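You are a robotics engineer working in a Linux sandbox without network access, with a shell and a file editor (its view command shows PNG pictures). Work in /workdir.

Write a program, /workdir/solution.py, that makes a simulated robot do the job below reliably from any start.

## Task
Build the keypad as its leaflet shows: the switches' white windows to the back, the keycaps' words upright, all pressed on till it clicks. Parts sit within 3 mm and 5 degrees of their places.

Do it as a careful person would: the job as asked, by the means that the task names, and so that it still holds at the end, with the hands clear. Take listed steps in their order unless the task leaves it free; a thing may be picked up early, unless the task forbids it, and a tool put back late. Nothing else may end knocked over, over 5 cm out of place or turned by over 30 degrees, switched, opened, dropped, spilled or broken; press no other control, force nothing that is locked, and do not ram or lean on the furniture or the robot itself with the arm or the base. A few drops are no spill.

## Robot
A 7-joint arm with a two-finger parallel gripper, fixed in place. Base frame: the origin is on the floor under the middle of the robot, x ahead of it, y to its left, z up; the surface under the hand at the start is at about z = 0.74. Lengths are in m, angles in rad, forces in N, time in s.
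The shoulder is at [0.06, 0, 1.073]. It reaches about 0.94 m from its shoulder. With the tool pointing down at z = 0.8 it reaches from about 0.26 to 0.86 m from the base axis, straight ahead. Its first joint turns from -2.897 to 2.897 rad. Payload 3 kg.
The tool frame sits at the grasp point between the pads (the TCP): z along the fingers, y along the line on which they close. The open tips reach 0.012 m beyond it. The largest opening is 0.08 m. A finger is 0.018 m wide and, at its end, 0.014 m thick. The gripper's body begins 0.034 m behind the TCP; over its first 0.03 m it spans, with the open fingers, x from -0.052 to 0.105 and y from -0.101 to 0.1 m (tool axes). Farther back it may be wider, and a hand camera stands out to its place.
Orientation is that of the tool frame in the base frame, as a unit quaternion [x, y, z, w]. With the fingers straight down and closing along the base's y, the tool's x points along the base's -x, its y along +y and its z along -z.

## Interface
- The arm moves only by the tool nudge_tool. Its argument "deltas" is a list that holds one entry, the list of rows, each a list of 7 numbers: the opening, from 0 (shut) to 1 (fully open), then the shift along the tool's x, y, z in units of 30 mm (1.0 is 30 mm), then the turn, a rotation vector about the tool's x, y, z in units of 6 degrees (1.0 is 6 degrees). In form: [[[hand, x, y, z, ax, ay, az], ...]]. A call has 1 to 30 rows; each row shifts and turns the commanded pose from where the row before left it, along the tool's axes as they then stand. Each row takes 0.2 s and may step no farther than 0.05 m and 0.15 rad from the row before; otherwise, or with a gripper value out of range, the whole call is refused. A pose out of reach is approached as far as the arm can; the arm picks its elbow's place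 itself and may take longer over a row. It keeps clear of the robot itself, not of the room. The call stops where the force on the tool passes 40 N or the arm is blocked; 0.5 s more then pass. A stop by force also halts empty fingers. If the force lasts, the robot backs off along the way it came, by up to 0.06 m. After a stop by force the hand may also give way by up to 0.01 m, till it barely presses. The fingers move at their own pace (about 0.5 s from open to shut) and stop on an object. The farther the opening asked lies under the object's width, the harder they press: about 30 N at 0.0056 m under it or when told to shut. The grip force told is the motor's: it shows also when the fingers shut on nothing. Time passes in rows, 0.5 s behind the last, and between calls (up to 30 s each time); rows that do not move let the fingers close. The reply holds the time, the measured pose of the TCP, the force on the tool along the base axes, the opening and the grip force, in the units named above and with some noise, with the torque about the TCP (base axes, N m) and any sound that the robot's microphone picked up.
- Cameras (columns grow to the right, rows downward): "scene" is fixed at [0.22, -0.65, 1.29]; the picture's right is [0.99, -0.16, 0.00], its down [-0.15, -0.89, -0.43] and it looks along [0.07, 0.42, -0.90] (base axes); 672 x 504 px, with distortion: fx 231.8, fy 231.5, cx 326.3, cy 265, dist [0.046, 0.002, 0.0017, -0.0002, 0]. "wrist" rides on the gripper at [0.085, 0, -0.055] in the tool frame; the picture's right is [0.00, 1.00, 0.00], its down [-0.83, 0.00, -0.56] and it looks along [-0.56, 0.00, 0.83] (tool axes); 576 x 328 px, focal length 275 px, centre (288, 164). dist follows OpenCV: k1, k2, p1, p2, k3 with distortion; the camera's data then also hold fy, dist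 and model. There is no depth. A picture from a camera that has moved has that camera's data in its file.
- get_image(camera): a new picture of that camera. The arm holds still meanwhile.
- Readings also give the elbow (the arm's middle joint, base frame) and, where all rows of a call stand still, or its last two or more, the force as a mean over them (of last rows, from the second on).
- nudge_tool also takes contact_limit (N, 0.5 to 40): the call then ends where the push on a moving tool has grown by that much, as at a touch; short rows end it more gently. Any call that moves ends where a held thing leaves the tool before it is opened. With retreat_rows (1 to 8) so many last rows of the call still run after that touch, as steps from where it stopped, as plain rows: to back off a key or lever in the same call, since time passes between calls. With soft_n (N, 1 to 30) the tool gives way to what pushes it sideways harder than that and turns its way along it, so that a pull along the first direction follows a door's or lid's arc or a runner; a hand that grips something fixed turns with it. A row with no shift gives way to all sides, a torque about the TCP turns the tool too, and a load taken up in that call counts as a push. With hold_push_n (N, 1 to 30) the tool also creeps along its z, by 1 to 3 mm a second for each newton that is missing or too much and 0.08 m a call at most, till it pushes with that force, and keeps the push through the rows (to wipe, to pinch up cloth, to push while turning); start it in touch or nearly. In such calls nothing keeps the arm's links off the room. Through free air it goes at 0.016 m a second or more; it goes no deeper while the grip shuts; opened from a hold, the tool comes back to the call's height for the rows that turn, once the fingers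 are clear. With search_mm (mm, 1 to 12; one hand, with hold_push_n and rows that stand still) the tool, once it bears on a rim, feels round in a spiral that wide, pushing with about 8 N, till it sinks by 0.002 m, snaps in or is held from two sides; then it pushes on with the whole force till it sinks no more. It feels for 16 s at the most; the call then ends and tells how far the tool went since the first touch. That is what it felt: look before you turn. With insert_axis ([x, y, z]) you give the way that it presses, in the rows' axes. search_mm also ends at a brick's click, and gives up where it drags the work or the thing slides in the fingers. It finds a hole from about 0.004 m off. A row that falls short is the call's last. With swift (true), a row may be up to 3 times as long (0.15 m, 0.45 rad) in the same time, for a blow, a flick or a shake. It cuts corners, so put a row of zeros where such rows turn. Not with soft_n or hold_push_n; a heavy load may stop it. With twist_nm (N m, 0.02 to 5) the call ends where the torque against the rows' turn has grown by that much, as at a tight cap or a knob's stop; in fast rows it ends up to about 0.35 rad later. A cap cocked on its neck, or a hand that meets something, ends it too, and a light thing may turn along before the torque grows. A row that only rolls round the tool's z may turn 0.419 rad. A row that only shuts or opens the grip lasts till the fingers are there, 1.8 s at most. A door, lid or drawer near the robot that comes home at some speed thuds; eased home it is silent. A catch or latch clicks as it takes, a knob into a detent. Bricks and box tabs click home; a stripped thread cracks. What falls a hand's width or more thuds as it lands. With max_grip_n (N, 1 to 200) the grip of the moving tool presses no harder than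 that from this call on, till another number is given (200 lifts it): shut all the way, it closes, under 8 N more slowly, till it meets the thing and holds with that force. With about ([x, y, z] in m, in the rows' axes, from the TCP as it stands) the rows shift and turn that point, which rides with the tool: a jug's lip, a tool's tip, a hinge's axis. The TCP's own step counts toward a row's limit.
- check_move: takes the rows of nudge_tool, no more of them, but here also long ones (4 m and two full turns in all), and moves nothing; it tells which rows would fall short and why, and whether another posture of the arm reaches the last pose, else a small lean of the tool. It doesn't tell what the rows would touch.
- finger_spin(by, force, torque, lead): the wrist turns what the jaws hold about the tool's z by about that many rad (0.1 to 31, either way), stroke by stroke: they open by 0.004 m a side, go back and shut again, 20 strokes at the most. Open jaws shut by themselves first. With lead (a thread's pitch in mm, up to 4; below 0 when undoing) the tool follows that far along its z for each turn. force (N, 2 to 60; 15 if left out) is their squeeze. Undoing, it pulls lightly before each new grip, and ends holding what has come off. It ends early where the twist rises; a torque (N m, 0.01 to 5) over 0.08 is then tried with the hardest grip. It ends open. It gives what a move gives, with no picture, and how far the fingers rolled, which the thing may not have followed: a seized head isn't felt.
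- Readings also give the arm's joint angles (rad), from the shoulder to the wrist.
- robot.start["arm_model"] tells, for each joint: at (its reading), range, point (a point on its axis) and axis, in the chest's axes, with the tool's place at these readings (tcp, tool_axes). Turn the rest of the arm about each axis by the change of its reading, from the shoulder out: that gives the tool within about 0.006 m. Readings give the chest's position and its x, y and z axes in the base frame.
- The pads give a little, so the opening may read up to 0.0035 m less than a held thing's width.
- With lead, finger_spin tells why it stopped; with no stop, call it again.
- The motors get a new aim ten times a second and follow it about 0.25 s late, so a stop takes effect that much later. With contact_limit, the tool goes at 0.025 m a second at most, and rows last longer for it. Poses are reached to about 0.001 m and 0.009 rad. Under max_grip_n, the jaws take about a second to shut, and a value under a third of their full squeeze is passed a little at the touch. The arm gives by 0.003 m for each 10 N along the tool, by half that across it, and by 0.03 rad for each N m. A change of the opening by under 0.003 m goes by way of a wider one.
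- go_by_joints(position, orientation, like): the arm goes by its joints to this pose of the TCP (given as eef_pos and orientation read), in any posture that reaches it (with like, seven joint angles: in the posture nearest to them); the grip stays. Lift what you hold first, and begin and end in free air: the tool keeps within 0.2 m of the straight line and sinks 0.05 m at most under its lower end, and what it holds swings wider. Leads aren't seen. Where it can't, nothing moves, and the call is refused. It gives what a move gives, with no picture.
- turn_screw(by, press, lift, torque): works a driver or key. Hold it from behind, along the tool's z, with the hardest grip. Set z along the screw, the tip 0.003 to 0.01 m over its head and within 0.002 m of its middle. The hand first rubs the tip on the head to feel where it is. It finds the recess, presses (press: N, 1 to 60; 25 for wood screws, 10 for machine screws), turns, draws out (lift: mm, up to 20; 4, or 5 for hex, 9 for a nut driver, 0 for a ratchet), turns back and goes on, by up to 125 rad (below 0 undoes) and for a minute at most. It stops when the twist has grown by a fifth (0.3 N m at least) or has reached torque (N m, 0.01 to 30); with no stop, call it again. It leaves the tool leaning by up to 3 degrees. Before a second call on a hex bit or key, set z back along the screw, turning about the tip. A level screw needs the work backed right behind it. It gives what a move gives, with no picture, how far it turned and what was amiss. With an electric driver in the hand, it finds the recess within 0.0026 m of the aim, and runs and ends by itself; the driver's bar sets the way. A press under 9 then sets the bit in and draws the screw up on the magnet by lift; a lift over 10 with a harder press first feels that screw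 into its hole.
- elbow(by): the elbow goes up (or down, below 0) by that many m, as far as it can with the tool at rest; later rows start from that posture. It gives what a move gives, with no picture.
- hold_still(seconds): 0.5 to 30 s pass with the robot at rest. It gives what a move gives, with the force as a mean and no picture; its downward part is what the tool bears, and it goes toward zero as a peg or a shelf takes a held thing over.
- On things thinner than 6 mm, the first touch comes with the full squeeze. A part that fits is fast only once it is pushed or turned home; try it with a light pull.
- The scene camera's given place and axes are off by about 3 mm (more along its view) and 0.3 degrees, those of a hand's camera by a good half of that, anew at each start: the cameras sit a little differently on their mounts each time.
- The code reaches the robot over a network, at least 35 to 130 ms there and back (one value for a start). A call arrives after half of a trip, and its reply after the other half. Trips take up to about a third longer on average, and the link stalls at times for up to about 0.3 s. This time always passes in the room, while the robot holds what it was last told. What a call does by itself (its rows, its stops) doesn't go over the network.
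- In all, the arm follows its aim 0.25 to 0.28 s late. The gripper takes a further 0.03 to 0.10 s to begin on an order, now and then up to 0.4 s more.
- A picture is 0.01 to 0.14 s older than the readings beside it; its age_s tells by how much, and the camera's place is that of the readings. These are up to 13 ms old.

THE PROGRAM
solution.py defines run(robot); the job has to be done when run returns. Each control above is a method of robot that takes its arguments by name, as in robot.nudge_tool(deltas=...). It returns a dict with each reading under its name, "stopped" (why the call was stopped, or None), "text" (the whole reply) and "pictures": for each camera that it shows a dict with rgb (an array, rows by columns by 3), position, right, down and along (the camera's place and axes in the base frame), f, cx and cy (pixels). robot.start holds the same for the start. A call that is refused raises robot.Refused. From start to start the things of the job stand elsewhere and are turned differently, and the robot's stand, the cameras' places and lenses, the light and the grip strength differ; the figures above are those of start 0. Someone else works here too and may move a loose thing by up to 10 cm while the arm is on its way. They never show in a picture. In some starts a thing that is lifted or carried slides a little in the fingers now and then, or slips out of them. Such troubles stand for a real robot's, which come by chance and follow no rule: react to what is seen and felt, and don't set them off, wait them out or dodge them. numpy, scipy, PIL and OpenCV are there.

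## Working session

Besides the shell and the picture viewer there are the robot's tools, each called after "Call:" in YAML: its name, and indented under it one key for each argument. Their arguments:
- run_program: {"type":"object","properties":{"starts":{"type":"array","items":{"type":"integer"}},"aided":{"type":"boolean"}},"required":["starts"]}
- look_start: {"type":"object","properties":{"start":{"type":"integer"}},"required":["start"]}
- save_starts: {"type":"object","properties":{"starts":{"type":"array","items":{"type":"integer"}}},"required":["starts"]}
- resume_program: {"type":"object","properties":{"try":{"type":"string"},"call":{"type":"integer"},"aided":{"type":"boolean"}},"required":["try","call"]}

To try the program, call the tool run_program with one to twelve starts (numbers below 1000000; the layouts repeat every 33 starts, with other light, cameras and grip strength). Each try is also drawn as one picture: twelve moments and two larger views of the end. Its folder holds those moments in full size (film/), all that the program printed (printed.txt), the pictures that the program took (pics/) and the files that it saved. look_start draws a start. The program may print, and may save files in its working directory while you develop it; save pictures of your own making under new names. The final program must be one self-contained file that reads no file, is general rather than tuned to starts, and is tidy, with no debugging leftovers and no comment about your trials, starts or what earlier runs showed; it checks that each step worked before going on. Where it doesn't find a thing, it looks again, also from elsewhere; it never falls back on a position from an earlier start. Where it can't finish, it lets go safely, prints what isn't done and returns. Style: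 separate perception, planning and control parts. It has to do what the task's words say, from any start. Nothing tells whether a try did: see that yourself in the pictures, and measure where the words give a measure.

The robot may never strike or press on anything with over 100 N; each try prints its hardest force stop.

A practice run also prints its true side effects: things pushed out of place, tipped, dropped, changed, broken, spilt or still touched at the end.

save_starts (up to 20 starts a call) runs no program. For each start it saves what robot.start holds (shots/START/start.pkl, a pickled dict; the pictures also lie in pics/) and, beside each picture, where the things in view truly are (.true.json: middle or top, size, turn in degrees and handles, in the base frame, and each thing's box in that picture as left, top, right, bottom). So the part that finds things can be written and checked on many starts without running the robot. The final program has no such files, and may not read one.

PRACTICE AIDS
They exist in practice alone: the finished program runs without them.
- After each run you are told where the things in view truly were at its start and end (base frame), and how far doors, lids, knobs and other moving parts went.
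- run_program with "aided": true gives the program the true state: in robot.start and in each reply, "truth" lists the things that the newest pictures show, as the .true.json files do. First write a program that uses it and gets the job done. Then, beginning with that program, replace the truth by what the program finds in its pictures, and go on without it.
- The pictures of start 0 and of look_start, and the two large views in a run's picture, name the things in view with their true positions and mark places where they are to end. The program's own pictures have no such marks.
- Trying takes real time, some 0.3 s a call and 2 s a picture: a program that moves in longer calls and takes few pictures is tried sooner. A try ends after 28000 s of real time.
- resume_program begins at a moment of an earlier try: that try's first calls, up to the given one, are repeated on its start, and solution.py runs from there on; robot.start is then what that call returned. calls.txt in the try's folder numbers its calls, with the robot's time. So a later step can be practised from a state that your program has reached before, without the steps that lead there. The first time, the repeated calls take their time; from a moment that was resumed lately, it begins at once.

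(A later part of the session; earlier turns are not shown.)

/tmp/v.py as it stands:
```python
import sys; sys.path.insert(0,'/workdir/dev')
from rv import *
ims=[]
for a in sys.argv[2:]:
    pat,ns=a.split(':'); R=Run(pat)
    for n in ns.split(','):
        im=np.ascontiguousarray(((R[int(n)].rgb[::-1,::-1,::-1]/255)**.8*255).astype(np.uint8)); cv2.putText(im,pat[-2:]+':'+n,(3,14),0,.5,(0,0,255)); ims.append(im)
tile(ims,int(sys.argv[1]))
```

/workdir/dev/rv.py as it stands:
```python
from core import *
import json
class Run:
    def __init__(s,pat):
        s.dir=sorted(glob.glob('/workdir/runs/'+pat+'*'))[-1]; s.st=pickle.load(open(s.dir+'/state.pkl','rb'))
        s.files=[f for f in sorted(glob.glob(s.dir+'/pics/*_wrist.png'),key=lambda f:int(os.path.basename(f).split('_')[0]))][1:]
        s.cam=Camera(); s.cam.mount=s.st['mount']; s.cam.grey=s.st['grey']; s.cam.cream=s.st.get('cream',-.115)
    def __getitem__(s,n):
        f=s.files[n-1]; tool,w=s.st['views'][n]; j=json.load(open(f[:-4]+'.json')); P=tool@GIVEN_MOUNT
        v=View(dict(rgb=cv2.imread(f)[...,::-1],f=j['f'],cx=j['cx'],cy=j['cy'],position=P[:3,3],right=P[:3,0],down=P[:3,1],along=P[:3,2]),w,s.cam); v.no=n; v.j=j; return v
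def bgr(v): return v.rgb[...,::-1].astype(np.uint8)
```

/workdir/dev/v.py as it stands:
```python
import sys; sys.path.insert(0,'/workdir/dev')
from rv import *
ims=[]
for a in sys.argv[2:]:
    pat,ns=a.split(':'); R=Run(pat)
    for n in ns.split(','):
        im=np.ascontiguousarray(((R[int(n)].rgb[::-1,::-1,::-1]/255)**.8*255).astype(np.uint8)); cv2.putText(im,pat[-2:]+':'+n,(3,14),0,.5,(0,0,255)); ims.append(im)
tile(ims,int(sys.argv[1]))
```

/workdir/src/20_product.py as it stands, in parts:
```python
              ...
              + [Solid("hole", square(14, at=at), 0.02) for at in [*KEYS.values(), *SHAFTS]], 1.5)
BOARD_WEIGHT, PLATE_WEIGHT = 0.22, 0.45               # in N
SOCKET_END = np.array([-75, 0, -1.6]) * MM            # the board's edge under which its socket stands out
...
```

```bash
cd /workdir; cat src/41_plan.py
```

```text
class Relief:
    """The height of whatever stands on the bench, on a grid round the keypad's first place."""

    CELL, HALF = 1 * MM, 750

    def __init__(self, frame, height):
        self.frame, self.heights = frame, np.full((2 * self.HALF,) * 2, height, np.float32)

    def cells(self, points):
        local = apply(inverse(self.frame), points)[..., :2]
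        return np.clip(np.rint(local / self.CELL).astype(int) + self.HALF, 0, 2 * self.HALF - 1)

    def window(self, points, margin):
        """The slices of the grid that hold some points, and the places of their cells."""
        cells, margin = self.cells(points).reshape(-1, 2), int(margin / self.CELL)
        slices = tuple(map(slice, np.maximum(cells.min(0) - margin, 0), np.minimum(cells.max(0) + margin + 1, 2 * self.HALF)))
        return slices, apply(self.frame, np.stack([*((np.mgrid[slices] - self.HALF) * self.CELL), 0 * self.heights[slices]], -1))

    def under(self, points):
        return self.heights[tuple(np.moveaxis(self.cells(points), -1, 0))]

    def copy(self, least=0.0):
        return Relief(self.frame, np.maximum(self.heights, least))

    def add(self, shape, pose, margin=1 * MM):
        """Raises the relief to a shape at its pose, grown by a margin."""
        slices, places = self.window(apply(pose, shape.corners), margin)
        above = places.reshape(-1, 3) + Z
        tops = above[:, 2] - np.concatenate([shape.cast(eyes, -pose[2:3, :3])[0] for eyes in
                                             np.array_split(apply(inverse(pose), above), 1 + len(above) // 4000)])
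        tops = ndimage.maximum_filter(tops.reshape(places.shape[:2]), 2 * int(margin / self.CELL) + 1)
        self.heights[slices] = np.maximum(self.heights[slices], tops)
        return self

    def gaps(self, poses, points):
        """For each pose of the tool: how far the lowest of its points stays above the relief."""
        poses = np.reshape(poses, (-1, 4, 4))
        points = points @ poses[:, :3, :3].mT + poses[:, None, :3, 3]
        return (points[..., 2] - self.under(points)).min(1)


def viewpoint(target, facing, slant, height, pitch=0.0):
    """The tool's pose from which the camera, at a height over a target, sees it at a slant from the plumb."""
    axes = tool_down(facing) @ turn(Y * pitch)
    eye = target + turn(Z * facing) @ (-height * np.tan(slant), 0, height)
    return pose_of(eye - axes @ GIVEN_MOUNT[:3, 3], axes)


def plan_view(kinematics, relief, place, small, facings):
    """A pose for a close look at a place, from another side than those already used; None if there is none."""
    outward, poses, costs = heading(place - kinematics.shoulder), [], []
    heights, best_slant = ((0.122, 0.15, 0.19), 32 if facings else 16) if small else ((0.2, 0.25), 28)
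    for twist, slant, height, pitch in itertools.product(range(-105, 196, 15), (16, 28, 36, 44, 52), heights, (0, -12, -24)):
        if slant + pitch < 45:
            poses.append(viewpoint(place, outward + twist * DEG, slant * DEG, height, pitch * DEG))
            apart = min((abs(wrapped(outward + twist * DEG - facing)) for facing in facings), default=np.pi) / DEG
            costs.append(abs(slant - best_slant) / 10 - pitch / 12 + height / 0.03 + abs(twist) / 90 + max(80 - apart, 0) / 15)
    poses = np.array(poses)[np.argsort(costs)]
    poses = poses[relief.gaps(poses, hand_points(FULL_OPENING)) > 3 * MM]
    for first in range(0, len(poses), 200):
        reached = kinematics.solve(poses[first:first + 200])[1]
        if reached.any():
            return poses[first + reached.argmax()]
    return None


def plan_last_look(keypad, seated, small):
    """The tool's pose beside the keypad, turned as at a seat, from which the camera sees both the seat and the held part."""
    if not small:
        return shifted(seated, 0.11 * Z - 0.125 * keypad[:3, 1])
    pose = shifted(seated, 40 * MM * Z - 45 * MM * seated[:3, 0])
    back = apply(inverse(keypad), pose[:3, 3])[1]
    return shifted(pose, (np.copysign(65 * MM, back) - back) * keypad[:3, 1])


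def plan_route(kinematics, relief, start, end, points):
    """Poses that lead up from one pose, along clear of the relief and down to another; None if there are none."""
    tops = [shifted(pose, Z * np.clip(2 * MM - gap, 0, 0.07)) for pose, gap in zip((start, end), relief.gaps([start, end], points))]
    least = min(2 * MM, *relief.gaps(tops, points)) - 1 * MM
    best = (np.inf, None)
    for farthest, rise in ((1, 0), (1, 0.015), (1, 0.04), (0.72, 0.015), (0.66, 0.04), (0.58, 0.08), (0.5, 0.14)):
        vias = [kinematics.from_polar(bearing, min(distance, farthest), height + rise, *rest)
                for bearing, distance, height, *rest in map(kinematics.polar, tops)]
        stops = [tops[0], *vias, tops[1]] if rise else tops
        poses = np.array([pose for pair in itertools.pairwise(stops) for pose in kinematics.sweep(*pair)[1:]])
        if best[0] and relief.gaps(poses, points).min() >= least:
            strained = np.count_nonzero(~kinematics.solve(poses)[1][:-1])
            best = min(best, (strained, [tops[0], *poses, end]), key=lambda pair: pair[0])
    return best[1]


def plan_straightening(kinematics, relief, pose, joints):
    """A pose to which the arm can swing by its joints, clear of the relief, to get its elbow upright; None if there is none."""
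    bearing, distance, height, *rest = kinematics.polar(pose)
    for farthest, rise in ((1, 0.03), (0.65, 0.08), (0.5, 0.15)):
        target = kinematics.from_polar(bearing, min(distance, farthest), min(height + rise, 1.05), *rest)
        upright, fits = kinematics.solve(target)
        if fits[0] and relief.gaps(kinematics.forward(np.linspace(joints, upright[0], 20))[0], hand_points(FULL_OPENING)).min() > 0:
            return target
    return None


@dataclass
class Grasp:
    hold: Hold
    grip: np.ndarray                  # the tool in the hold's frame, once the pads have squared the part up
    tool: np.ndarray                  # the tool in the room, as the fingers close
    opening: float
    mounts: bool                      # whether the part can go straight to its seat


def both_ways(*values):
    return np.array([0, *(sign * value for value in values for sign in (1, -1))], float)


def best_rest(kind, hold, grip):
    """The turn about the closing line at which a part is best set down with the hand clear of the bench, and its cost."""
    corners, hand = apply(inverse(hold.frame), kind.shape.corners), apply(grip, REST_POINTS)
    for tilt, cost in kind.rests.items():
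        for angle in (tilt * DEG, -tilt * DEG):
            up = np.array([-np.sin(angle), 0, np.cos(angle)])
            if (hand @ up).min() > (corners @ up).min() + 0.5 * MM:
                return angle, cost
    return None, np.inf


def grips(kind, hold, pose):
    """The ways to lay the pads on a hold whose frame is at a pose: (cost, grip, whether it mounts the part)."""
    aside = np.arange(-12, 13, 3) * MM if hold.length < 0.02 else np.arange(-60, 61, 15) * MM
    for flip, pitch in itertools.product((0, np.pi), np.arange(-180, 180, 6) * DEG):
        axes = tool_down(flip) @ turn(Y * pitch)
        if (pose[:3, :3] @ axes)[2, 2] > -np.cos(52 * DEG):
            continue
        if pitch == 0 and (abs(pose[2, 1]) < np.sin(5 * DEG) or not kind.small):
            for offset, (rank, tips) in itertools.product(hold.places, enumerate(hold.tips)):
                yield abs(offset) / 0.012 + rank - 10, pose_of((offset, 0, tips + TIP), axes), True
        across, along = hold.face @ axes[:, 0], hold.face @ axes[:, 2]
        for offset, depth in itertools.product(aside, np.array([0, 1.5, 3, 4.5, 6, 8]) * MM):
            under = hold.face[(np.abs(across - offset) < PAD_WIDTH / 2 - 0.5 * MM) & (along < depth - 0.5 * MM)]
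            grip = pose_of(hold.middle + axes @ (offset, 0, depth - TIP), axes)
            if len(under) >= 8 and depth - (under @ axes[:, 2]).min() > 1.6 * MM and grip[2, 3] + TIP * axes[2, 2] - abs(axes[2, 0]) * PAD_WIDTH / 2 > hold.deepest:
                lopsided = abs(under[:, 0].mean()) / (0.2 * hold.length) + np.linalg.norm(hold.frame[:3, 3]) / 0.04
                yield (2 * max(1 - len(under) / 36, 0) + lopsided + 0.5 * abs(offset) / aside.max()
                       + best_rest(kind, hold, grip)[1]), grip, False


def grasp_options(kind, hold, pose):
    """Grasps by a hold, also such that meet the part askew or off its middle and right it as they shut: (cost, grasp)."""
    frame = pose @ hold.frame
    ways = [way for way in grips(kind, hold, frame) if way[0] < np.inf]
    wide, boxy = hold.width > 0.03, kind.small and kind.folds == 4
    rolls = both_ways(2, 4, 5.5) if wide else both_ways(6, 12, 18) if kind.small else both_ways(6)
    skews, slides = both_ways(10, 20) if boxy else both_ways(), both_ways(4, 8.5) if wide else both_ways()
    for roll, skew, slide in itertools.product(rolls * DEG, skews * DEG, slides * MM):
        lean = frame @ turned(X * roll + Z * skew, hold.middle) @ pose_of(Y * slide)
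        deeper = pose_of(Z * (hold.width / 2 + abs(slide)) * abs(np.sin(roll)))
        spread = hold.width + hold.length * abs(np.sin(skew)) + 2 * abs(slide)
        awkward = abs(roll) / (5 * DEG) + abs(skew) / (8 * DEG) + abs(slide) / (4 * MM)
        if abs(lean[2, 1]) > np.sin(24 * DEG) or abs(roll) > 7 * DEG and abs(lean[2, 1]) > abs(frame[2, 1]):
            continue
        for cost, grip, mounts in ways:
            if not (mounts and (roll or skew)):
                tool = lean @ grip @ deeper
                cost += awkward + np.arccos(min(-tool[2, 2], 1)) / (40 * DEG)
                for margin, penalty in ((7 * MM, 0), (4 * MM, 1)):
                    if spread + margin <= FULL_OPENING:
                        yield cost + penalty, Grasp(hold, grip @ deeper, tool, spread + margin, mounts)


def plan_grasp(kinematics, relief, kind, pose, seat, failed=()):
    """The best grasp that the arm reaches with the hand clear of the relief, if possible unlike failed ones; None if there is none."""
    options = sorted((option for hold in kind.holds for option in grasp_options(kind, hold, pose)), key=lambda option: option[0])
    best = (25, None)
    for first in range(0, len(options), 1000):
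        if options[first][0] > best[0]:
            break
        costs, grasps = map(np.array, zip(*options[first:first + 1000]))
        tools, openings = np.array([grasp.tool for grasp in grasps]), np.array([grasp.opening for grasp in grasps])
        costs[~kinematics.within_reach(tools)] = np.inf
        for tool in failed:
            costs += 8 * ((np.linalg.norm(tools[:, :3, 3] - tool[:3, 3], axis=1) < 6 * MM) & (np.abs(tools[:, :3, 1] @ tool[:3, 1]) > 0.97))
        for opening in np.unique(openings):
            alike = np.flatnonzero((openings == opening) & (costs < best[0]))
            if len(alike):
                gaps = relief.gaps(tools[alike], hand_points(opening, grasps[alike[0]].hold.width))
                costs[alike] += np.where(gaps < 0.5 * MM, np.inf, 2 * ramp(gaps, 2 * MM, 0.5 * MM))
        for index in np.array_split(np.argsort(costs), 10):
            index = index[costs[index] < best[0]]
            if len(index):
                seated = [seat @ grasp.grip if grasp.mounts else grasp.tool for grasp in grasps[index]]
                index = index[kinematics.solve(tools[index])[1] & kinematics.solve(seated)[1]]
            if len(index):
                best = (costs[index[0]], grasps[index[0]])
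    return best[1]


def best_stroke(kinematics, relief, kind, pose):
    """The shift along the bench that best brings a part within reach and away from other things."""
    corners, inward = apply(pose, kind.shape.corners), unit((kinematics.shoulder - pose[:3, 3]) * (1, 1, 0))
    ring = pose[:3, 3] + np.c_[circle(2 * kind.radius + 0.03, count=36), np.zeros(36)]

    def drawback(stroke):
        blocked = ramp(relief.under(corners + stroke).max() - corners[:, 2].min(), 1 * MM, 4 * MM)
        crowded = np.mean(relief.under(ring + stroke) > corners[:, 2].min() + 3 * MM)
        return 2 * blocked + 4 * crowded + max(np.hypot(*(pose[:3, 3] + stroke - kinematics.shoulder)[:2]) - 0.72, 0) / 0.01

    return min((turn(Z * angle * DEG) @ inward * (0.02 if kind.small else 0.028) for angle in range(0, 360, 20)), key=drawback)


def plan_drag(kinematics, relief, kind, pose):
    """The poses between which the shut fingertips, bearing on a part's top, draw it aside; None if there are none."""
    outward, stroke = heading(pose[:3, 3] - kinematics.shoulder), best_stroke(kinematics, relief, kind, pose)
    top = np.r_[pose[:2, 3], apply(pose, kind.shape.corners)[:, 2].max()] if kind.small else pose[:3, 3] - stroke / 2
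    ends = np.array([(x, y, TIP) for x in np.array([-0.5, 0.5]) * PAD_WIDTH for y in (-FINGER_THICKNESS, FINGER_THICKNESS)])
    for lean, twist in itertools.product(np.arange(5, 46, 5) * DEG, np.array([0, 90, -90, 180]) * DEG):
        axes = turn(Z * outward) @ turn(-Y * lean) @ tool_down(twist)
        edge = ends[np.argsort(ends @ axes[2])[:2]].mean(0)
        start = pose_of(top - axes @ edge, axes)
        poses = [shifted(start, 10 * MM * Z), start, shifted(start, stroke)]
        if kinematics.solve(poses)[1].all() and relief.gaps(poses, hand_points(0)).min() > -1 * MM:
            return poses[1:]
    return None


def prising(hold, grip, share=1.0):
    """The tool's move, in its own frame, that levers a held board up about the end with the socket."""
    return inverse(hold.frame @ grip) @ turned(-Y * share * 32 * DEG, SOCKET_END) @ hold.frame @ grip


def plan_set_down(kinematics, relief, kind, hold, grip, prise=False):
    """The tool's pose for setting a held part down on free bench, turned as on the keypad; None if there is none."""
    hand = hand_points(hold.width + 6 * MM, hold.width)
    rest = turned(Y * (best_rest(kind, hold, grip)[0] or 0)) @ inverse(hold.frame) @ pose_of(-SOCKET_END * prise / 2)
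    rest[2, 3] -= min(lowest(kind.shape, rest), apply(rest @ hold.frame @ grip, hand)[:, 2].min() - 0.5 * MM)
    rest[:2, 3] -= inverse(hold.frame)[:2, 3] * (not kind.small)
    slices, places = relief.window(apply(relief.frame, [(-0.45, -0.3, 0), (0.3, 0.15, 0)]), 0)
    room = ndimage.distance_transform_edt(np.pad(relief.heights[slices] < BENCH + 2 * MM, 1))[1:-1, 1:-1] * relief.CELL
    places, room = places[::15, ::15].reshape(-1, 3), room[::15, ::15].ravel()
    needed = 0.03 if kind.small else 0.14 if prise else 0.1
    costs = (np.abs(np.linalg.norm((places - kinematics.shoulder)[:, :2], axis=1) - 0.52) / 0.05
             + np.linalg.norm(places - relief.frame[:3, 3], axis=1) / 0.15
             + 8 * ramp(room, needed + 0.025, needed / 2) + 2 * ramp(room, 0.12, 0.05))
    yaws = heading(relief.frame[:3, 0]) + heading(hold.frame[:3, 0]) + np.array(sorted(range(-180, 180, 15), key=abs)) * DEG
    corners = apply(inverse(hold.frame @ grip), kind.shape.corners)
    for place in places[np.argsort(costs)[:150:3]]:
        tools = np.array([pose_of(place, turn(Z * yaw)) @ rest @ hold.frame @ grip for yaw in yaws])
        good = relief.gaps(tools, corners) > -1 * MM
        for poses in [tools, tools @ prising(hold, grip)][:1 + prise]:
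            good &= kinematics.solve(poses)[1] & (relief.gaps(poses, hand) > 0)
        if good.any():
            return tools[good.argmax()]
    return None
```

```bash
cd /workdir; cat src/32_parts.py; cat dev/trace.py; cat dev/lg.sh; cat dev/replan.py
```

```text
def level_grid(frame, xs, ys, cell):
    """Points in rows and columns on the plane of a frame."""
    return apply(frame, np.stack(np.meshgrid(np.arange(*xs, cell), np.arange(*ys, cell), [0]), -1)[:, :, 0])


def from_above(views, grid, material):
    """For each view: how much a grid's points look like a material, and whether it shows them."""
    return np.array([(view.sample(view.project(grid), view.likeness(material)),
                      view.sample(view.project(grid), np.float32(view.clear))) for view in views]).swapaxes(0, 1)


def find_leaflet(views, frame):
    """The pose of the leaflet's foot: where, behind the keypad, the bench stops showing."""
    foot = np.ones((24, 240), np.float32)
    foot[8:, 15:-15], foot[14:, :15], foot[14:, -15:] = -1, 0, 0
    best = (-np.inf, None)
    for yaw in np.arange(-6, 6.1, 1.5) * DEG:
        trial = frame @ turned(Z * yaw)
        grid = level_grid(trial, (-0.36, 0.36), (0.13, 0.4), 2 * MM)
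        bench, shown = from_above(views, grid, "bench")
        _, match, _, (column, row) = cv2.minMaxLoc(cv2.matchTemplate((bench * shown).max(0) - 0.25, foot, cv2.TM_CCORR))
        best = max(best, (match, pose_of(grid[row + 8, column + 120], trial[:3, :3])), key=lambda pair: pair[0])
    return best[1]


def floor_heights(views, grid, without=()):
    """The heights of bench, trays and other things on a grid; NaN where no view shows it.

    Shapes to do without are replaced by the floor around them.
    """
    levels = {"bench": 0, "cream": TRAY_HEIGHT}
    cell = np.linalg.norm(grid[0, 1] - grid[0, 0])
    free = np.array([view.clear & ~view.covered(without, 3) for view in views])
    floors = {material: free & [view.likeness(material) > 0.5 for view in views] for material in levels}

    def votes(masks, level):
        return sum(view.sample(view.project(grid + level * Z), np.float32(mask)) for view, mask in zip(views, masks))

    def wide(mask, least):
        return cv2.morphologyEx(np.uint8(mask), cv2.MORPH_OPEN, disc(least / cell)) > 0

    heights = np.full(grid.shape[:2], np.nan)
    for material, level in reversed(levels.items()):
        heights[wide(votes(floors[material], level) > 0.5, 5 * MM)] = level
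    other = wide((votes(free, 0) > 0.5) & np.isnan(heights), 7 * MM)
    for level in (9 * MM, 9 * MM + TRAY_HEIGHT):          # the floor shows under a switch, which stands on its pin
        other |= wide(votes(free & ~floors["bench"] & ~floors["cream"], level) > 0.6 * votes(free, level) + 0.1, 8 * MM)
    if not np.isnan(heights).all():
        heights = heights[tuple(ndimage.distance_transform_edt(np.isnan(heights), return_distances=False, return_indices=True))]
    heights[cv2.dilate(np.uint8(other), disc(5 * MM / cell)) > 0] = CLUTTER_HEIGHT
    return np.where(votes([view.clear for view in views], 0) > 0.5, heights + BENCH, np.nan)


def spots(kind, views, grid, rises):
    """Where on a grid, raised by one of some heights, the views show a blob like a part's: (strength, place)."""
    width = kind.radius / np.linalg.norm(grid[0, 1] - grid[0, 0])
    sums, counts = np.zeros((2, len(rises), *grid.shape[:2]))
    for view in views:
        shown = np.float32(view.clear & ~view.ignored)
        layer = np.maximum.reduce([view.likeness(kind.looks[material][0]) for material in kind.looks
                                   if kind.looks[material][0] in (*HUES, "black", "white", "steel")])
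        layer = cv2.morphologyEx(layer, cv2.MORPH_OPEN, np.ones((4, 4))) * shown
        for index, rise in enumerate(rises):
            pixels = view.project(grid + rise * Z)
            weight = ramp(cv2.GaussianBlur(view.sample(pixels, shown), (0, 0), width / 2), 0.5, 0.9)
            level = view.sample(pixels, layer)
            sums[index] += weight * (cv2.GaussianBlur(level, (0, 0), width / 2) - cv2.GaussianBlur(level, (0, 0), 1.5 * width))
            counts[index] += weight
    strength = sums / (counts + 0.3)
    best = strength.max(0)
    peaks = np.argwhere((best == ndimage.maximum_filter(best, int(3 * width))) & (best > 0.06))
    return sorted(((best[row, column], grid[row, column] + rises[strength[:, row, column].argmax()] * Z)
                   for row, column in peaks), key=lambda spot: -spot[0])


@cache
def skin(kind):
    """A part's surface by the likeness that it should show: the pieces' middles and weighted normals."""
    points, normals, materials = kind.shape.patches(1.25 * MM if kind.small else 4 * MM)
    return [(look, points[materials == material], weight * normals[materials == material])
            for material, (look, weight) in kind.looks.items()]


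def overlap(kind, poses, views):
    """For each pose of a part: how much of its picture agrees with the views' colours, and how large that is."""
    total, whole = np.zeros(len(poses)), 0
    for view in views:
        relative = inverse(view.pose) @ poses
        eyes = -np.einsum("nji,nj->ni", relative[:, :3, :3], relative[:, :3, 3])
        for look, points, normals in skin(kind):
            local = points @ relative[:, :3, :3].mT + relative[:, None, :3, 3]
            pixels = view.focal * local[..., :2] / local[..., 2:] + view.centre
            areas = np.maximum(eyes @ normals.T - (points * normals).sum(1), 0) / local[..., 2] ** 3
            total += (areas * view.sample(pixels, view.evidence(look))).sum(1)
            whole += areas.sum(1)
    return total, whole


def share_shown(kind, pose, views):
    """The overlap of one pose, from -1 to 1."""
    total, whole = overlap(kind, pose[None], views)
    return total[0] / whole[0]


def lowest(shape, poses):
    return (poses[..., 2, :3] @ shape.corners.T).min(-1) + poses[..., 2, 3]


def agreement(kind, poses, views):
    """The overlap, less what a pose loses by sinking into the bench."""
    total, whole = overlap(kind, poses, views)
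    return total - whole * ramp(BENCH - lowest(kind.shape, poses), 0.5 * MM, 8 * MM)


@cache
def attitudes(kind):
    """Rotations that cover, in steps of some 15 degrees, the ways in which a part may lie."""
    step, steepest = (15 * DEG, np.pi) if kind.small else (10 * DEG, 25 * DEG)
    return np.array([turn(Z * yaw) @ turn(X * tilt) @ turn(Z * spin)
                     for tilt in np.arange(0, steepest + 1e-6, step)
                     for yaw in np.arange(0, 2 * np.pi, step) if tilt or not yaw
                     for spin in np.arange(0, 2 * np.pi / kind.folds, step)])


def variants(kind, pose):
    """The poses that give a part the same outline."""
    folds = kind.folds if kind.folds <= 4 else 1
    return [pose @ turned(Z * 2 * np.pi * k / folds) for k in range(folds)]


def distinct(kind, poses, scores, count):
    """The best-scoring poses of those that differ clearly from each other."""
    chosen, scores = [], scores.copy()
    while len(chosen) < count and scores.max() > -np.inf:
        chosen.append(poses[scores.argmax()])
        alike = poses[:, :3, 2] @ chosen[-1][:3, 2] > np.cos(14 * DEG)
        spin = np.arctan2(*(poses[:, :3, 0] @ chosen[-1][:3, 1::-1]).T)
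        scores[alike & (np.abs(wrapped(spin * kind.folds)) / kind.folds < 14 * DEG)] = -np.inf
    return np.array(chosen)


def climbed(kind, poses, views, freedom, rounds=10, tries=24):
    """Improves each pose's overlap by random steps that grow ever smaller."""
    random = np.random.default_rng(0)
    for size in np.geomspace(1, 0.2, rounds):
        steps = random.normal(size=(len(poses), tries, 6)) * size * freedom * np.repeat([kind.radius / 12, 6 * DEG], 3)
        steps[:, 0] = 0
        moves = np.tile(np.eye(4), (len(poses), tries, 1, 1))
        moves[..., :3, :3] = Rotation.from_rotvec(steps[..., 3:].reshape(-1, 3)).as_matrix().reshape(-1, tries, 3, 3)
        moves[..., :3, 3] = steps[..., :3]
        trials = poses[:, None] @ moves
        scores = agreement(kind, trials.reshape(-1, 4, 4), views).reshape(-1, tries)
        poses = trials[np.arange(len(poses)), scores.argmax(1)]
    return poses, scores.max(1)


def merit(kind, fit, views):
    """How well a fitted pose explains the views by edges, colours and lettering, and how likely it is."""
    return (fit.score + 0.7 * share_shown(kind, fit.pose, views) + (0.4 * word_match(kind.word, fit.pose, views)[0] if kind.word else 0)
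            - ramp(BENCH - lowest(kind.shape, fit.pose), 0.8 * MM, 8 * MM) - 0.06 * ramp(tilt_of(fit.pose), 0, 6 * DEG))


def locate(kind, views, place, hiding=()):
    """The pose of a part that lies about a place, and its edge score."""
    tumbled = np.array([pose for axes in attitudes(kind) for pose in variants(kind, pose_of(place, axes))[:1 if kind.word else 4]])
    tumbled[:, 2, 3] += np.maximum(BENCH - lowest(kind.shape, tumbled), 0)
    level = tumbled[tumbled[:, 2, 2] > 0.999]
    level[:, 2, 3] -= lowest(kind.shape, level)
    offsets = np.linspace(-0.6, 0.6, 7) * kind.radius
    groups = [(tumbled, RIGID, 22, 5)] + [
        (np.array([shifted(pose, (x, y, BENCH + floor)) for pose in level for x in offsets for y in offsets]), ON_LEVEL, 2, 1)
        for floor in (0, TRAY_HEIGHT, RAIL_HEIGHT)]
    fits = []
    for poses, freedom, many, few in groups:
        poses = distinct(kind, poses, agreement(kind, poses, views), many)
        for pose in distinct(kind, *climbed(kind, poses, views, freedom), few):
            for variant in variants(kind, pose):
                loose = LEVEL if kind.small and freedom is ON_LEVEL else RIGID
                fit = fit_shape(kind.shape, variant, views, (4, 3, 2, 1.5), loose, hiding=hiding)
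                if kind.small and loose is RIGID and tilt_of(fit.pose) < 8 * DEG:
                    fit = fit_shape(kind.shape, levelled(fit.pose), views, (2, 1.5), LEVEL, hiding=hiding)
                fits.append(fit)
    return max(fits, key=lambda fit: merit(kind, fit, views))


LETTER_WIDTHS = {"I": 0.28, "J": 0.56, "L": 0.61, "T": 0.61, "E": 0.67, "P": 0.67, "S": 0.67, "Y": 0.67, "O": 0.78, "W": 0.94}
WORD_CELL = 0.125 * MM


@cache
def lettering(word):
    """A word as it stands on its keycap, seen from above."""
    widths = [LETTER_WIDTHS.get(letter, 0.72) for letter in word]
    size, letters = WORD_LENGTH / WORD_CELL / (sum(widths) - 0.08), []
    for letter, width in zip(word, widths):
        ink = cv2.putText(np.zeros((160, 160), np.uint8), letter, (20, 130), cv2.FONT_HERSHEY_SIMPLEX, 4, 255, 18)
        left, top, across, down = cv2.boundingRect(ink)
        ink = cv2.resize(ink[top:top + down, left:left + across], (int(100 * width) - 10, 70), interpolation=cv2.INTER_AREA)
        letters.append(np.pad(ink, ((15, 15), (5, 5))))
    line = cv2.resize(np.pad(np.hstack(letters), ((0, 0), (10, 10))), None, fx=size / 100, fy=size / 100, interpolation=cv2.INTER_AREA)
    return line.astype(np.float32) * (-1 if word in DARK_WORDS else 1)


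def word_match(word, pose, views):
    """How well a keycap's top shows its word upright, and by how much better than upside down."""
    ink = lettering(word)
    half = (np.array(ink.shape[::-1]) + 8) / 2 * WORD_CELL
    top = level_grid(shifted(pose, CAP_TOP * pose[:3, 2]), (-half[0], half[0]), (-half[1], half[1]), WORD_CELL)[::-1]
    matches, weights = [(0, 0)], [1e-3]
    for view in views:
        pixels, towards = view.project(top), view.pose[:3, 3] - pose[:3, 3]
        if unit(towards) @ pose[:3, 2] > 0.3 and view.sample(pixels, np.float32(view.clear)).min() > 0.5:
            scale = np.linalg.norm([pixels[0, 8] - pixels[0, 0], pixels[8, 0] - pixels[0, 0]], axis=1) / 8
            blurred = cv2.GaussianBlur(ink, (0, 0), sigmaX=0.75 / scale[0], sigmaY=0.75 / scale[1])
            seen = view.sample(pixels).mean(2)
            matches.append([cv2.matchTemplate(image, blurred, cv2.TM_CCOEFF_NORMED).max() for image in (seen, seen[::-1, ::-1].copy())])
            weights.append(scale.prod() ** 2 * 1e4)
    upright, upside_down = np.average(matches, 0, weights)
    return upright, upright - upside_down


def conviction(kind, fit, views):
    """Above 1 where the views leave no doubt of a part and of the way it is turned; below 0 where it is something else."""
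    signs = [(fit.score - 0.25) / 0.2, (share_shown(kind, fit.pose, views) + 0.1) / 0.3]
    if tilt_of(fit.pose) < 10 * DEG:
        own, *others = (merit(kind, Fit(pose, fit_shape(kind.shape, pose, views, (1.5,), FIXED).score), views)
                        for pose in variants(kind, fit.pose))
        signs.append(0.3 + (own - max(others, default=0)) / 0.05)
        if kind.word:
            signs.append((word_match(kind.word, fit.pose, views)[0] - 0.35) / 0.25)
    elif kind is KNOB_KIND:
        signs.append((fit.score - 0.37) / 0.17)
    elif kind.double:
        signs.append((fit.score - locate(kind.double, views, fit.pose[:3, 3]).score) / 0.08)
    return min(signs)


def fit_at_seat(step, keypad, count, views):
    """The fit of a step's part in or just over its seat on the keypad, so many steps on; None if it is not there."""
    others = [(other.kind.shape, keypad @ other.seat) for other in STEPS[:count] if other is not step and other.kind.small
              and np.linalg.norm((other.seat - step.seat)[:3, 3]) < 0.04 and other.seat[2, 3] >= step.seat[2, 3]]
    freedom = np.array([2e-4, 2e-4, 1, 0.02, 0.02, 0.02])
    fit = fit_shape(step.kind.shape, keypad @ step.seat, views, (6, 4, 3, 2, 1.5), freedom, hiding=others)
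    return fit if fit.score > 0.28 and share_shown(step.kind, fit.pose, views) > 0.2 else None


def rise_of(step, keypad, count, views):
    """How far from the level of its seat the views show a step's part; infinite if it is not there."""
    fit = fit_at_seat(step, keypad, count, views)
    return abs(fit.pose[2, 3] - (keypad @ step.seat)[2, 3]) if fit else np.inf


# ---- development trace ----
import time as _time, pickle as _pickle, traceback as _tb
np.set_printoptions(suppress=True, linewidth=200, precision=2)
_jl = open('joints.txt', 'w', buffering=1); _log = open('log.txt', 'w', buffering=1); _S = dict(n=0, pic=0, clock=0, t0=_time.time(), scout=None, kp={}, calls=[])
def L(*a): print('[%4d %4.0fs p%d]' % (_S['n'], _S['clock'], _S['pic']), *a, file=_log)
def fmt(p): return '%s yaw %.1f tilt %.1f' % (np.round(p[:3, 3] * 1e3, 1), heading(p[:3, 0]) / DEG, tilt_of(p) / DEG)
class Spy:
    def __init__(s, robot): s.r = robot; s.start = robot.start; s.Refused = robot.Refused
    def __getattr__(s, k):
        def f(**kw):
            r = getattr(s.r, k)(**kw); _S['n'] += 1; _S['clock'] = r.get('clock', _S['clock']); _S['pic'] += k == 'get_image'
            if 'width' in r: _S['calls'].append((k, kw, {a: b for a, b in r.items() if a not in ('pictures', 'text')})); _S['last'] = r; print(_S['n'], k, len(kw.get('deltas', [[]])[0]), r['clock'], r['eef_pos'], r['joint angles'], r['elbow'], r['width'], r['force'], file=_jl)
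            if r.get('heard'): L('   HEARD', r['heard'], r['eef_pos'])
            if 'search_mm' in kw: L('   SEARCH', r['eef_pos'], r['force'], ' | '.join(l for l in r['text'].split('\n') if l.split(':')[0] not in ('clock','eef_pos','orientation','force','mean force','ft_torque','width','grip_force','joint angles','elbow','chest position','chest axes') and not l.startswith('joints allow'))[:300])
            elif r['stopped']: L('   stopped', r['stopped'][:110], r['eef_pos'], r['force'])
            elif 'short' in r['text']: L('   TEXT', [l for l in r['text'].split('\n') if 'short' in l], r.get('joint angles'))
            elif 'force' in r and np.linalg.norm(r['force']) > 9: L('   FORCE', r['eef_pos'], r['force'])
            if _S.get('verbose') and k != 'get_image': _S['verbose'](r)
            return r
        return f
def wrap(owner, name, after=None, before=None):
    g = globals() if owner is None else None
    old = g[name] if g else getattr(owner, name)
    def new(*a, **k):
        if before: before(*a, **k)
        r = old(*a, **k)
        if after: after(r, *a, **k)
        return r
    if g: g[name] = new
    else: setattr(owner, name, new)
_views = {}
def _pic(v, arm):
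    v.no = _S['pic']; _views[v.no] = (v.tool, arm.width); _S['scout'] and _S['kp'].update({v.no: (_S['scout'].place.keypad, _S['scout'].place.done)})
wrap(Arm, 'picture', _pic)
def _fit(r, shape, pose, views, *a, **k):
    import sys
    who = sys._getframe(2).f_code.co_name
    if who in ('pick', 'follow_keypad', 'regard_held', 'fit_at_seat'):
        L('  fit', who, [v.no for v in views], 'score %.2f' % r.score, 'moved', step_between(pose, r.pose) * [1e3, 1e3, 1e3, 57.3, 57.3, 57.3])
wrap(None, 'fit_shape', _fit)
def _conv(r, kind, fit, views):
    o = overlap(kind, fit.pose[None], views)
    L('  seen', kind.name, [v.no for v in views], fmt(fit.pose), 'edge %.2f ov %.2f' % (fit.score, o[0][0] / o[1][0]), 'word %.2f %.2f' % word_match(kind.word, fit.pose, views) if kind.word else '', 'belief %.2f' % r)
wrap(None, 'conviction', _conv)
wrap(None, 'refind', lambda r, shape, pose, *a: L('  refind %.2f' % r.score, fmt(r.pose), step_between(pose, r.pose) * [1e3, 1e3, 1e3, 57.3, 57.3, 57.3]))
wrap(None, 'find_base', lambda r, *a: L('  find_base %.2f' % r.score, fmt(r.pose)))
wrap(Scout, 'examine', lambda r, s, kind, lead, *a: (r is None and L('  nothing at', lead * 1e3), a and L('  STRAY lead', apply(inverse(s.place.keypad), lead) * 1e3, 'found' if r else 'not found')))
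wrap(Scout, 'take_stock', lambda r, s: (L('survey', [v.no for v in s.overview], 'keypad', fmt(s.place.keypad), 'leaflet', fmt(inverse(s.place.frame) @ s.place.leaflet)), _S.update(scout=s),
     cv2.imwrite('relief%d.png' % _S['pic'], cv2.applyColorMap(np.uint8(np.clip((s.place.obstacles().heights.T[::-2, ::2] - BENCH) * 5000, 0, 255)), cv2.COLORMAP_VIRIDIS))))
def _grasp(g, kin, relief, kind, pose, seat, *a):
    if g is None: L('  NO GRASP')
    else: L('  grasp', 'MOUNTS' if g.mounts else 'rest %.0f' % ((best_rest(kind, g.hold, g.grip)[0] or 0) / DEG), 'hold', kind.holds.index(g.hold), 'r %.3f' % kin.polar(g.tool)[1], 'twist %.0f lean %.0f pitch %.0f askew %.0f open %.1f' % (kin.polar(g.tool)[3] / DEG, 180 - tilt_of(g.tool) / DEG, 180 - tilt_of(g.grip) / DEG, np.linalg.norm(step_between(pose @ g.hold.frame @ g.grip, g.tool)[3:]) / DEG, (g.opening - g.hold.width) * 1e3), 'tip', apply(g.grip, (0, 0, TIP))[[0, 2]] * 1e3)
    if g is None or not g.mounts:
        sl, _ = relief.window(pose[:3, 3], 0.3); _pickle.dump((relief.frame, sl, relief.heights[sl].astype(np.float32), kind.name, pose, seat), open('plan%d.pkl' % _S['n'], 'wb'))
wrap(None, 'plan_grasp', _grasp)
wrap(Fitter, 'mount', before=lambda s, step: L('STEP', step.name, 'real %.0f' % (_time.time() - _S['t0'])))
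wrap(Fitter, 'pick', lambda r, s, sighting, grasp: L('  picked w %.1f' % (s.arm.width * 1e3), 'off', (s.held.grip - grasp.grip)[:3, 3] * 1e3))
wrap(Fitter, 'let_go', before=lambda s: L('  let go', fmt(s.arm.pose), 'F', s.arm.force))
wrap(Fitter, 'press', lambda r, s, step: L('  PRESSED', s.arm.clicked))
wrap(Scout, 'shows_in_seat', lambda r, s, step: s.close_ups and L('  INSEAT', r))
wrap(Arm, 'weigh', lambda r, s: L('  WEIGHT %.2f' % r))
def _share(r, *a):
    import sys
    if sys._getframe(2).f_code.co_name == 'pick': L('  share %.2f' % r)
wrap(None, 'share_shown', _share)
wrap(Fitter, 'drag', before=lambda s, g: L('  DRAG'))
wrap(None, 'rise_of', lambda r, step, keypad, count, views: L('  seated', step.name, '%.1f' % (r * 1e3), 'ov %.2f' % np.divide(*overlap(step.kind, (keypad @ step.seat)[None], views))[0], 'kp', fmt(keypad)))
def _creep0(s, target, *a):
    _S['rows'] = []; R = s.place.keypad[:3, :3]
    _S['verbose'] = lambda r: _S['rows'].append('%.1f,%.1f,%.1f(%.0f,%.0f,%.1f)' % (*((np.array(r['eef_pos']) - target[:3, 3]) @ R * 1e3), *(np.array(r.get('mean force', r['force'])) @ R)))
def _creep1(r, *a): _S['verbose'] = None; _S['rows'] and L('  creep', ' '.join(_S['rows']))
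wrap(Fitter, 'creep', _creep1, _creep0)
_init = Mishap.__init__
def _mis(s, *a): r = _S['last']; L('MISHAP', *a, r['eef_pos'], 'w', r['width'], 'q', r['joint angles']); _init(s, *a)
Mishap.__init__ = _mis
_run = run
def run(robot):
    try: _run(Spy(robot))
    except Exception: L(_tb.format_exc()); print(_tb.format_exc()[-900:])
    L('END real %.0f' % (_time.time() - _S['t0']))
    s = _S['scout']
    if s: _pickle.dump(dict(calls=_S['calls'], kp=_S['kp'], views=_views, mount=s.arm.camera.mount, grey=s.arm.camera.grey, cream=s.arm.camera.cream, keypad=s.place.keypad, frame=s.place.frame, leaflet=s.place.leaflet, done=s.place.done), open('state.pkl', 'wb'))
#!/bin/bash
# summary of logs
for d in "$@"; do echo "== $d"; grep -E "MISHAP|WEIGHT|INSEAT True|STRAY|FORCE|passed its|left the|TEXT|PRESS|DRAG|NO GRASP|pop|thud|nothing at|Error|END|seated.*( inf | -?[2-9]\.[0-9] ov| 1\.[6-9] ov)" /workdir/runs/$d/log.txt | grep -v "fit rise" | cut -c1-${W:-150} | sed 's/ q \[.*//' ; echo "search $(grep -c SEARCH /workdir/runs/$d/log.txt) picks $(grep -c picked /workdir/runs/$d/log.txt) surveys $(grep -c '] survey' /workdir/runs/$d/log.txt) joints $(grep -c go_by /workdir/runs/$d/joints.txt)"; done
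from core import *
K=Kinematics(pickle.load(open('/workdir/shots/5/start.pkl','rb')))
KINDS={s.kind.name:s.kind for s in STEPS}
def load(f):
    frame,sl,h,name,pose,seat=pickle.load(open(f,'rb')); R=Relief(frame,BENCH+CLUTTER_HEIGHT); R.heights[sl]=h; return R,KINDS[name],pose,seat
def say(g,kind,pose):
    if g is None: return 'NONE'
    return ' '.join(map(str,['MOUNTS' if g.mounts else 'rest %.0f' % ((best_rest(kind, g.hold, g.grip)[0] or 0) / DEG), 'hold', kind.holds.index(g.hold), 'r %.3f' % K.polar(g.tool)[1], 'twist %.0f lean %.0f pitch %.0f open %.1f' % (K.polar(g.tool)[3] / DEG, 180 - tilt_of(g.tool) / DEG, 180 - tilt_of(g.grip) / DEG, (g.opening - g.hold.width) * 1e3),'askew',np.round(step_between(pose @ g.hold.frame @ g.grip, g.tool)*[1e3,1e3,1e3,57.3,57.3,57.3])[[1,3,5]], 'tip', apply(g.grip, (0, 0, TIP))[[0, 2]] * 1e3]))
def show(R,kind,pose,g,size=None):
    sl,pl=R.window(pose[:3,3],size or (.05 if kind.small else .13)); im=cv2.applyColorMap(np.uint8(np.clip((R.heights[sl]-BENCH)*8000,0,255)),cv2.COLORMAP_VIRIDIS); sc=300/im.shape[0]
    im=cv2.resize(im,None,fx=sc,fy=sc,interpolation=cv2.INTER_NEAREST)
    for pts,col in ((apply(pose,kind.shape.points[::2]),(255,255,255)),(apply(g.tool,[q for q in hand_points(g.opening) if q[2]>.012]) if g else [],(0,0,255))):
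        for p in pts: c=(R.cells(p)-[sl[0].start,sl[1].start])*sc; cv2.circle(im,(int(c[1]),int(c[0])),1,col,-1)
    return np.ascontiguousarray(im.transpose(1,0,2)[::-1])
if __name__=='__main__':
    ims=[]
    for f in sys.argv[1:]:
        R,kind,pose,seat=load(f); t=time.time(); g=plan_grasp(K,R,kind,pose,seat); print(f.split('/')[-2:],kind.name,'tilt %.0f'%(tilt_of(pose)/DEG),say(g,kind,pose),'%.1fs'%(time.time()-t)); ims.append(show(R,kind,pose,g))
    tile(ims,min(5,len(ims)))
```

```bash
cd /workdir; sed -i 's/BOARD_WEIGHT, PLATE_WEIGHT = 0.22, 0.45 /BOARD_WEIGHT, PLATE_WEIGHT = 0.41, 0.28 /' src/20_product.py; grep -n "BOARD_WEIGHT" src/*.py; ls runs/039_start85 | head -40; grep -n "white keycap" runs/039_start85/log.txt | head -20 | cut -c1-220; cat src/40_kin.py
```

```text
src/20_product.py:30:BOARD_WEIGHT, PLATE_WEIGHT = 0.41, 0.28               # in N
src/60_job.py:199:            caught = step.kind is BOARD_KIND and self.arm.weigh() > BOARD_WEIGHT + PLATE_WEIGHT / 2
calls.txt
film
film.png
joints.txt
log.txt
pics
plan190.pkl
plan210.pkl
plan447.pkl
plan475.pkl
plan501.pkl
plan533.pkl
plan560.pkl
plan586.pkl
plan612.pkl
plan644.pkl
plan674.pkl
plan707.pkl
plan97.pkl
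printed.txt
relief110.png
relief123.png
relief135.png
relief14.png
relief150.png
relief162.png
relief174.png
relief186.png
relief201.png
relief215.png
relief28.png
relief44.png
solution.py
state.pkl
191:[ 439  847s p98] STEP white keycap real 609
192:[ 443  858s p100]   seen white keycap [99, 100] [ 823.2 -152.8  755.2] yaw -105.2 tilt 51.7 edge 0.33 ov 0.75 word 0.32 0.33 belief -1.94
194:[ 447  868s p102]   seen white keycap [101, 102] [874.6 -49.4 745.5] yaw -95.9 tilt 0.0 edge 0.68 ov 0.60 word 0.85 0.28 belief 2.00
198:[ 447  868s p102] MISHAP the fingers cannot get at the white keycap [0.7926, 0.0064, 0.8815] w 0.08 q [0.168, 0.798, -0.215, 1.386, 0.187, 0.977, 0.49]
201:[ 465  905s p110] STEP white keycap real 683
204:[ 467  914s p111]   seen white keycap [109, 110, 111] [582.2  86.8 749.7] yaw -166.5 tilt 106.7 edge 0.00 ov 0.03 word 0.74 0.34 belief -2.29
207:[ 471  929s p113]   seen white keycap [112, 113] [ 823.2 -152.3  754.5] yaw 160.5 tilt 75.9 edge 0.37 ov 0.84 word 0.46 0.21 belief -1.90
209:[ 475  939s p115]   seen white keycap [114, 115] [874.5 -49.9 746. ] yaw -97.1 tilt 0.0 edge 0.67 ov 0.72 word 0.88 0.19 belief 1.92
213:[ 475  939s p115] MISHAP the fingers cannot get at the white keycap [0.8515, -0.079, 0.8226] w 0.08 q [-0.082, 1.192, -0.035, 0.806, 0.031, 1.147, -1.089]
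216:[ 493  976s p123] STEP white keycap real 790
219:[ 497  990s p125]   seen white keycap [124, 125] [ 823.7 -152.1  753.9] yaw 153.7 tilt 79.0 edge 0.40 ov 0.86 word 0.25 0.51 belief -1.35
221:[ 501 1000s p127]   seen white keycap [126, 127] [874.8 -49.5 745.5] yaw -97.3 tilt 0.0 edge 0.66 ov 0.70 word 0.86 0.20 belief 1.81
225:[ 501 1000s p127] MISHAP the fingers cannot get at the white keycap [0.8541, -0.0784, 0.8227] w 0.08 q [-0.143, 1.218, 0.103, 0.759, -0.108, 1.169, -1.051]
228:[ 519 1037s p135] STEP white keycap real 886
231:[ 521 1046s p136]   seen white keycap [134, 135, 136] [538.4 111.5 740.7] yaw 179.6 tilt 0.0 edge 0.64 ov -0.25 word 0.23 0.13 belief -0.50
234:[ 523 1052s p137]   seen white keycap [134, 135, 137] [610.6 112.  754.5] yaw -90.3 tilt 0.0 edge 0.15 ov -0.93 word 0.18 0.10 belief -2.77
237:[ 527 1068s p139]   seen white keycap [138, 139] [ 823.2 -154.2  750.7] yaw 144.7 tilt 102.5 edge 0.55 ov 0.87 word 0.00 0.00 belief 0.54
238:[ 529 1076s p140]   seen white keycap [138, 139, 140] [ 824.3 -152.   752.3] yaw -43.4 tilt 91.8 edge 0.38 ov 0.72 word 0.00 0.00 belief -1.84
240:[ 533 1089s p142]   seen white keycap [141, 142] [874.4 -49.5 746. ] yaw -96.8 tilt 0.0 edge 0.68 ov 0.71 word 0.88 0.21 belief 2.09
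244:[ 533 1089s p142] MISHAP the fingers cannot get at the white keycap [0.8507, -0.0779, 0.8231] w 0.08 q [-0.168, 1.187, 0.143, 0.82, -0.145, 1.141, -1.035]

# ======================================================================================
# Planning
# ======================================================================================

def tool_down(facing):
    """The axes of a tool that points down while its camera looks towards a heading."""
    return turn(Z * facing) @ np.diag([-1.0, 1.0, -1.0])


class Kinematics:
    """The arm's joints for given poses of the tool, and paths that suit them."""

    MARGIN = 0.1
    STRAIGHTEST_ELBOW = 0.66
    UPRIGHT = np.array([0, 0, 1, 0, 0.5, 0, 0])     # how much each joint is to stay near zero

    def __init__(self, start):
        model = start["arm_model"]
        chest = pose_of(start["chest position"], np.array(start["chest axes"]).T)
        self.rest = np.array(model["at"])
        self.points = apply(chest, model["point"])
        self.axes = unit(np.array(model["axis"]) @ chest[:3, :3].T)
        self.tool = chest @ pose_of(model["tcp"], np.array(model["tool_axes"]).T)
        self.shoulder = self.points[0] * (1, 1, 0)
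        self.low, self.high = (np.array(model["range"]) + (self.MARGIN, -self.MARGIN)).T
        self.low[3] = self.STRAIGHTEST_ELBOW
        self.middle_roll = (self.low[6] + self.high[6]) / 2

    def forward(self, joints):
        """For rows of joint angles: the tool's poses, and a point on and the direction of each axis."""
        carried, points, axes = np.eye(4)[None], [], []
        for angles, point, axis in zip((joints - self.rest).T, self.points, self.axes):
            link = np.tile(np.eye(4), (len(joints), 1, 1))
            link[:, :3, :3] = Rotation.from_rotvec(np.outer(angles, axis)).as_matrix()
            link[:, :3, 3] = point - link[:, :3, :3] @ point
            carried = carried @ link
            points.append(carried[:, :3, :3] @ point + carried[:, :3, 3])
            axes.append(carried[:, :3, :3] @ axis)
        return carried @ self.tool, np.stack(points, 1), np.stack(axes, 1)

    def within_reach(self, poses):
        """A quick test of whether the stretched arm gets its wrist to where each pose needs it."""
        shoulder, elbow, wrist = self.points[[1, 3, 5]]
        offset = apply(inverse(self.tool), wrist)
        local = np.einsum("nji,nj->ni", poses[:, :3, :3], shoulder - poses[:, :3, 3])
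        needed = np.hypot(np.hypot(*local[:, :2].T) - np.hypot(*offset[:2]), local[:, 2] - offset[2])
        return needed < np.linalg.norm(elbow - shoulder) + np.linalg.norm(wrist - elbow)

    def solve(self, poses):
        """The joint angles for each pose, elbow up, and whether the arm gets there with room to spare."""
        poses = np.reshape(poses, (-1, 4, 4))
        joints = np.tile([0, 0.5, 0, 1.9, 0, 0.8, 0.0], (len(poses), 1))
        joints[:, 0] = heading((poses[:, :3, 3] - 0.2 * poses[:, :3, 2] - self.shoulder).T)
        change = self.forward(joints)[0][:, :3, :3].mT @ poses[:, :3, :3]
        joints[:, 6] = np.arctan2(change[:, 1, 0] - change[:, 0, 1], change[:, 0, 0] + change[:, 1, 1])
        for pull in np.r_[np.full(8, 0.01), np.zeros(6)]:
            reached, points, axes = self.forward(joints)
            error = np.c_[poses[:, :3, 3] - reached[:, :3, 3],
                          Rotation.from_matrix(poses[:, :3, :3] @ reached[:, :3, :3].mT).as_rotvec() * 0.3]
            slopes = np.concatenate([np.cross(axes, reached[:, None, :3, 3] - points), axes * 0.3], 2)
            weights = pull * self.UPRIGHT ** 2
            step = np.linalg.solve(slopes @ slopes.mT + np.diag(weights + 1e-4),
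                                   slopes @ error[..., None] - (weights * joints)[..., None])[..., 0]
            joints += step / np.maximum(1, np.abs(step).max(1, keepdims=True) / 0.5)
            joints[:, 3] = np.maximum(joints[:, 3], self.low[3] - 0.1)
        joints[:, 6] = wrapped(joints[:, 6] - self.middle_roll) + self.middle_roll
        fits = ((joints > self.low) & (joints < self.high)).all(1)
        fits &= np.abs(self.twists(poses) + self.middle_roll) < self.high[6] - self.middle_roll
        return joints, fits & (np.abs(error).max(1) < 0.5 * MM)

    def twists(self, poses):
        """How far the camera, were the tool set plumb, would face away from straight outward."""
        across, along = poses[..., :3, 0], poses[..., :3, 2]
        plumb = across + across[..., 2:] / (1 - along[..., 2:]) * (along - Z)
        return wrapped(heading(-plumb.T) - heading((poses[..., :3, 3] - self.shoulder).T) + self.middle_roll) - self.middle_roll

    def polar(self, pose):
        """A pose as bearing, distance, height, twist and lean, all as the shoulder sees them."""
        place = pose[:3, 3] - self.shoulder
        lean = turn_between(-Z, turn(-Z * heading(place)) @ pose[:3, 2])
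        return np.r_[heading(place), np.hypot(*place[:2]), place[2], self.twists(pose), lean[:2]]

    def from_polar(self, bearing, distance, height, twist, *lean):
        around = turn(Z * bearing)
        return pose_of(self.shoulder + around @ (distance, 0, height), around @ turn([*lean, 0]) @ tool_down(twist))

    def sweep(self, start, end):
        """Poses that lead round the shoulder, with the wrist rolling the way that its joint allows."""
        first, last = self.polar(start), self.polar(end)
        change = np.abs(last - first)
        count = int(max(np.linalg.norm(change[:3] * (0.8, 1, 1)) / 0.038, (change[0] + np.linalg.norm(change[3:])) / 0.125))
        return [self.from_polar(*values) for values in np.linspace(first, last, count + 2)]
```

```bash
cd /workdir/dev; python replan.py ../runs/039_start85/plan447.pkl ../runs/039_start85/plan475.pkl; cp /tmp/a.png /tmp/b.png; python v.py 2 039_start85:101,102,114,115
```

```text
['039_start85', 'plan447.pkl'] white keycap tilt 0 NONE 1.5s
['039_start85', 'plan475.pkl'] white keycap tilt 0 NONE 1.4s
```

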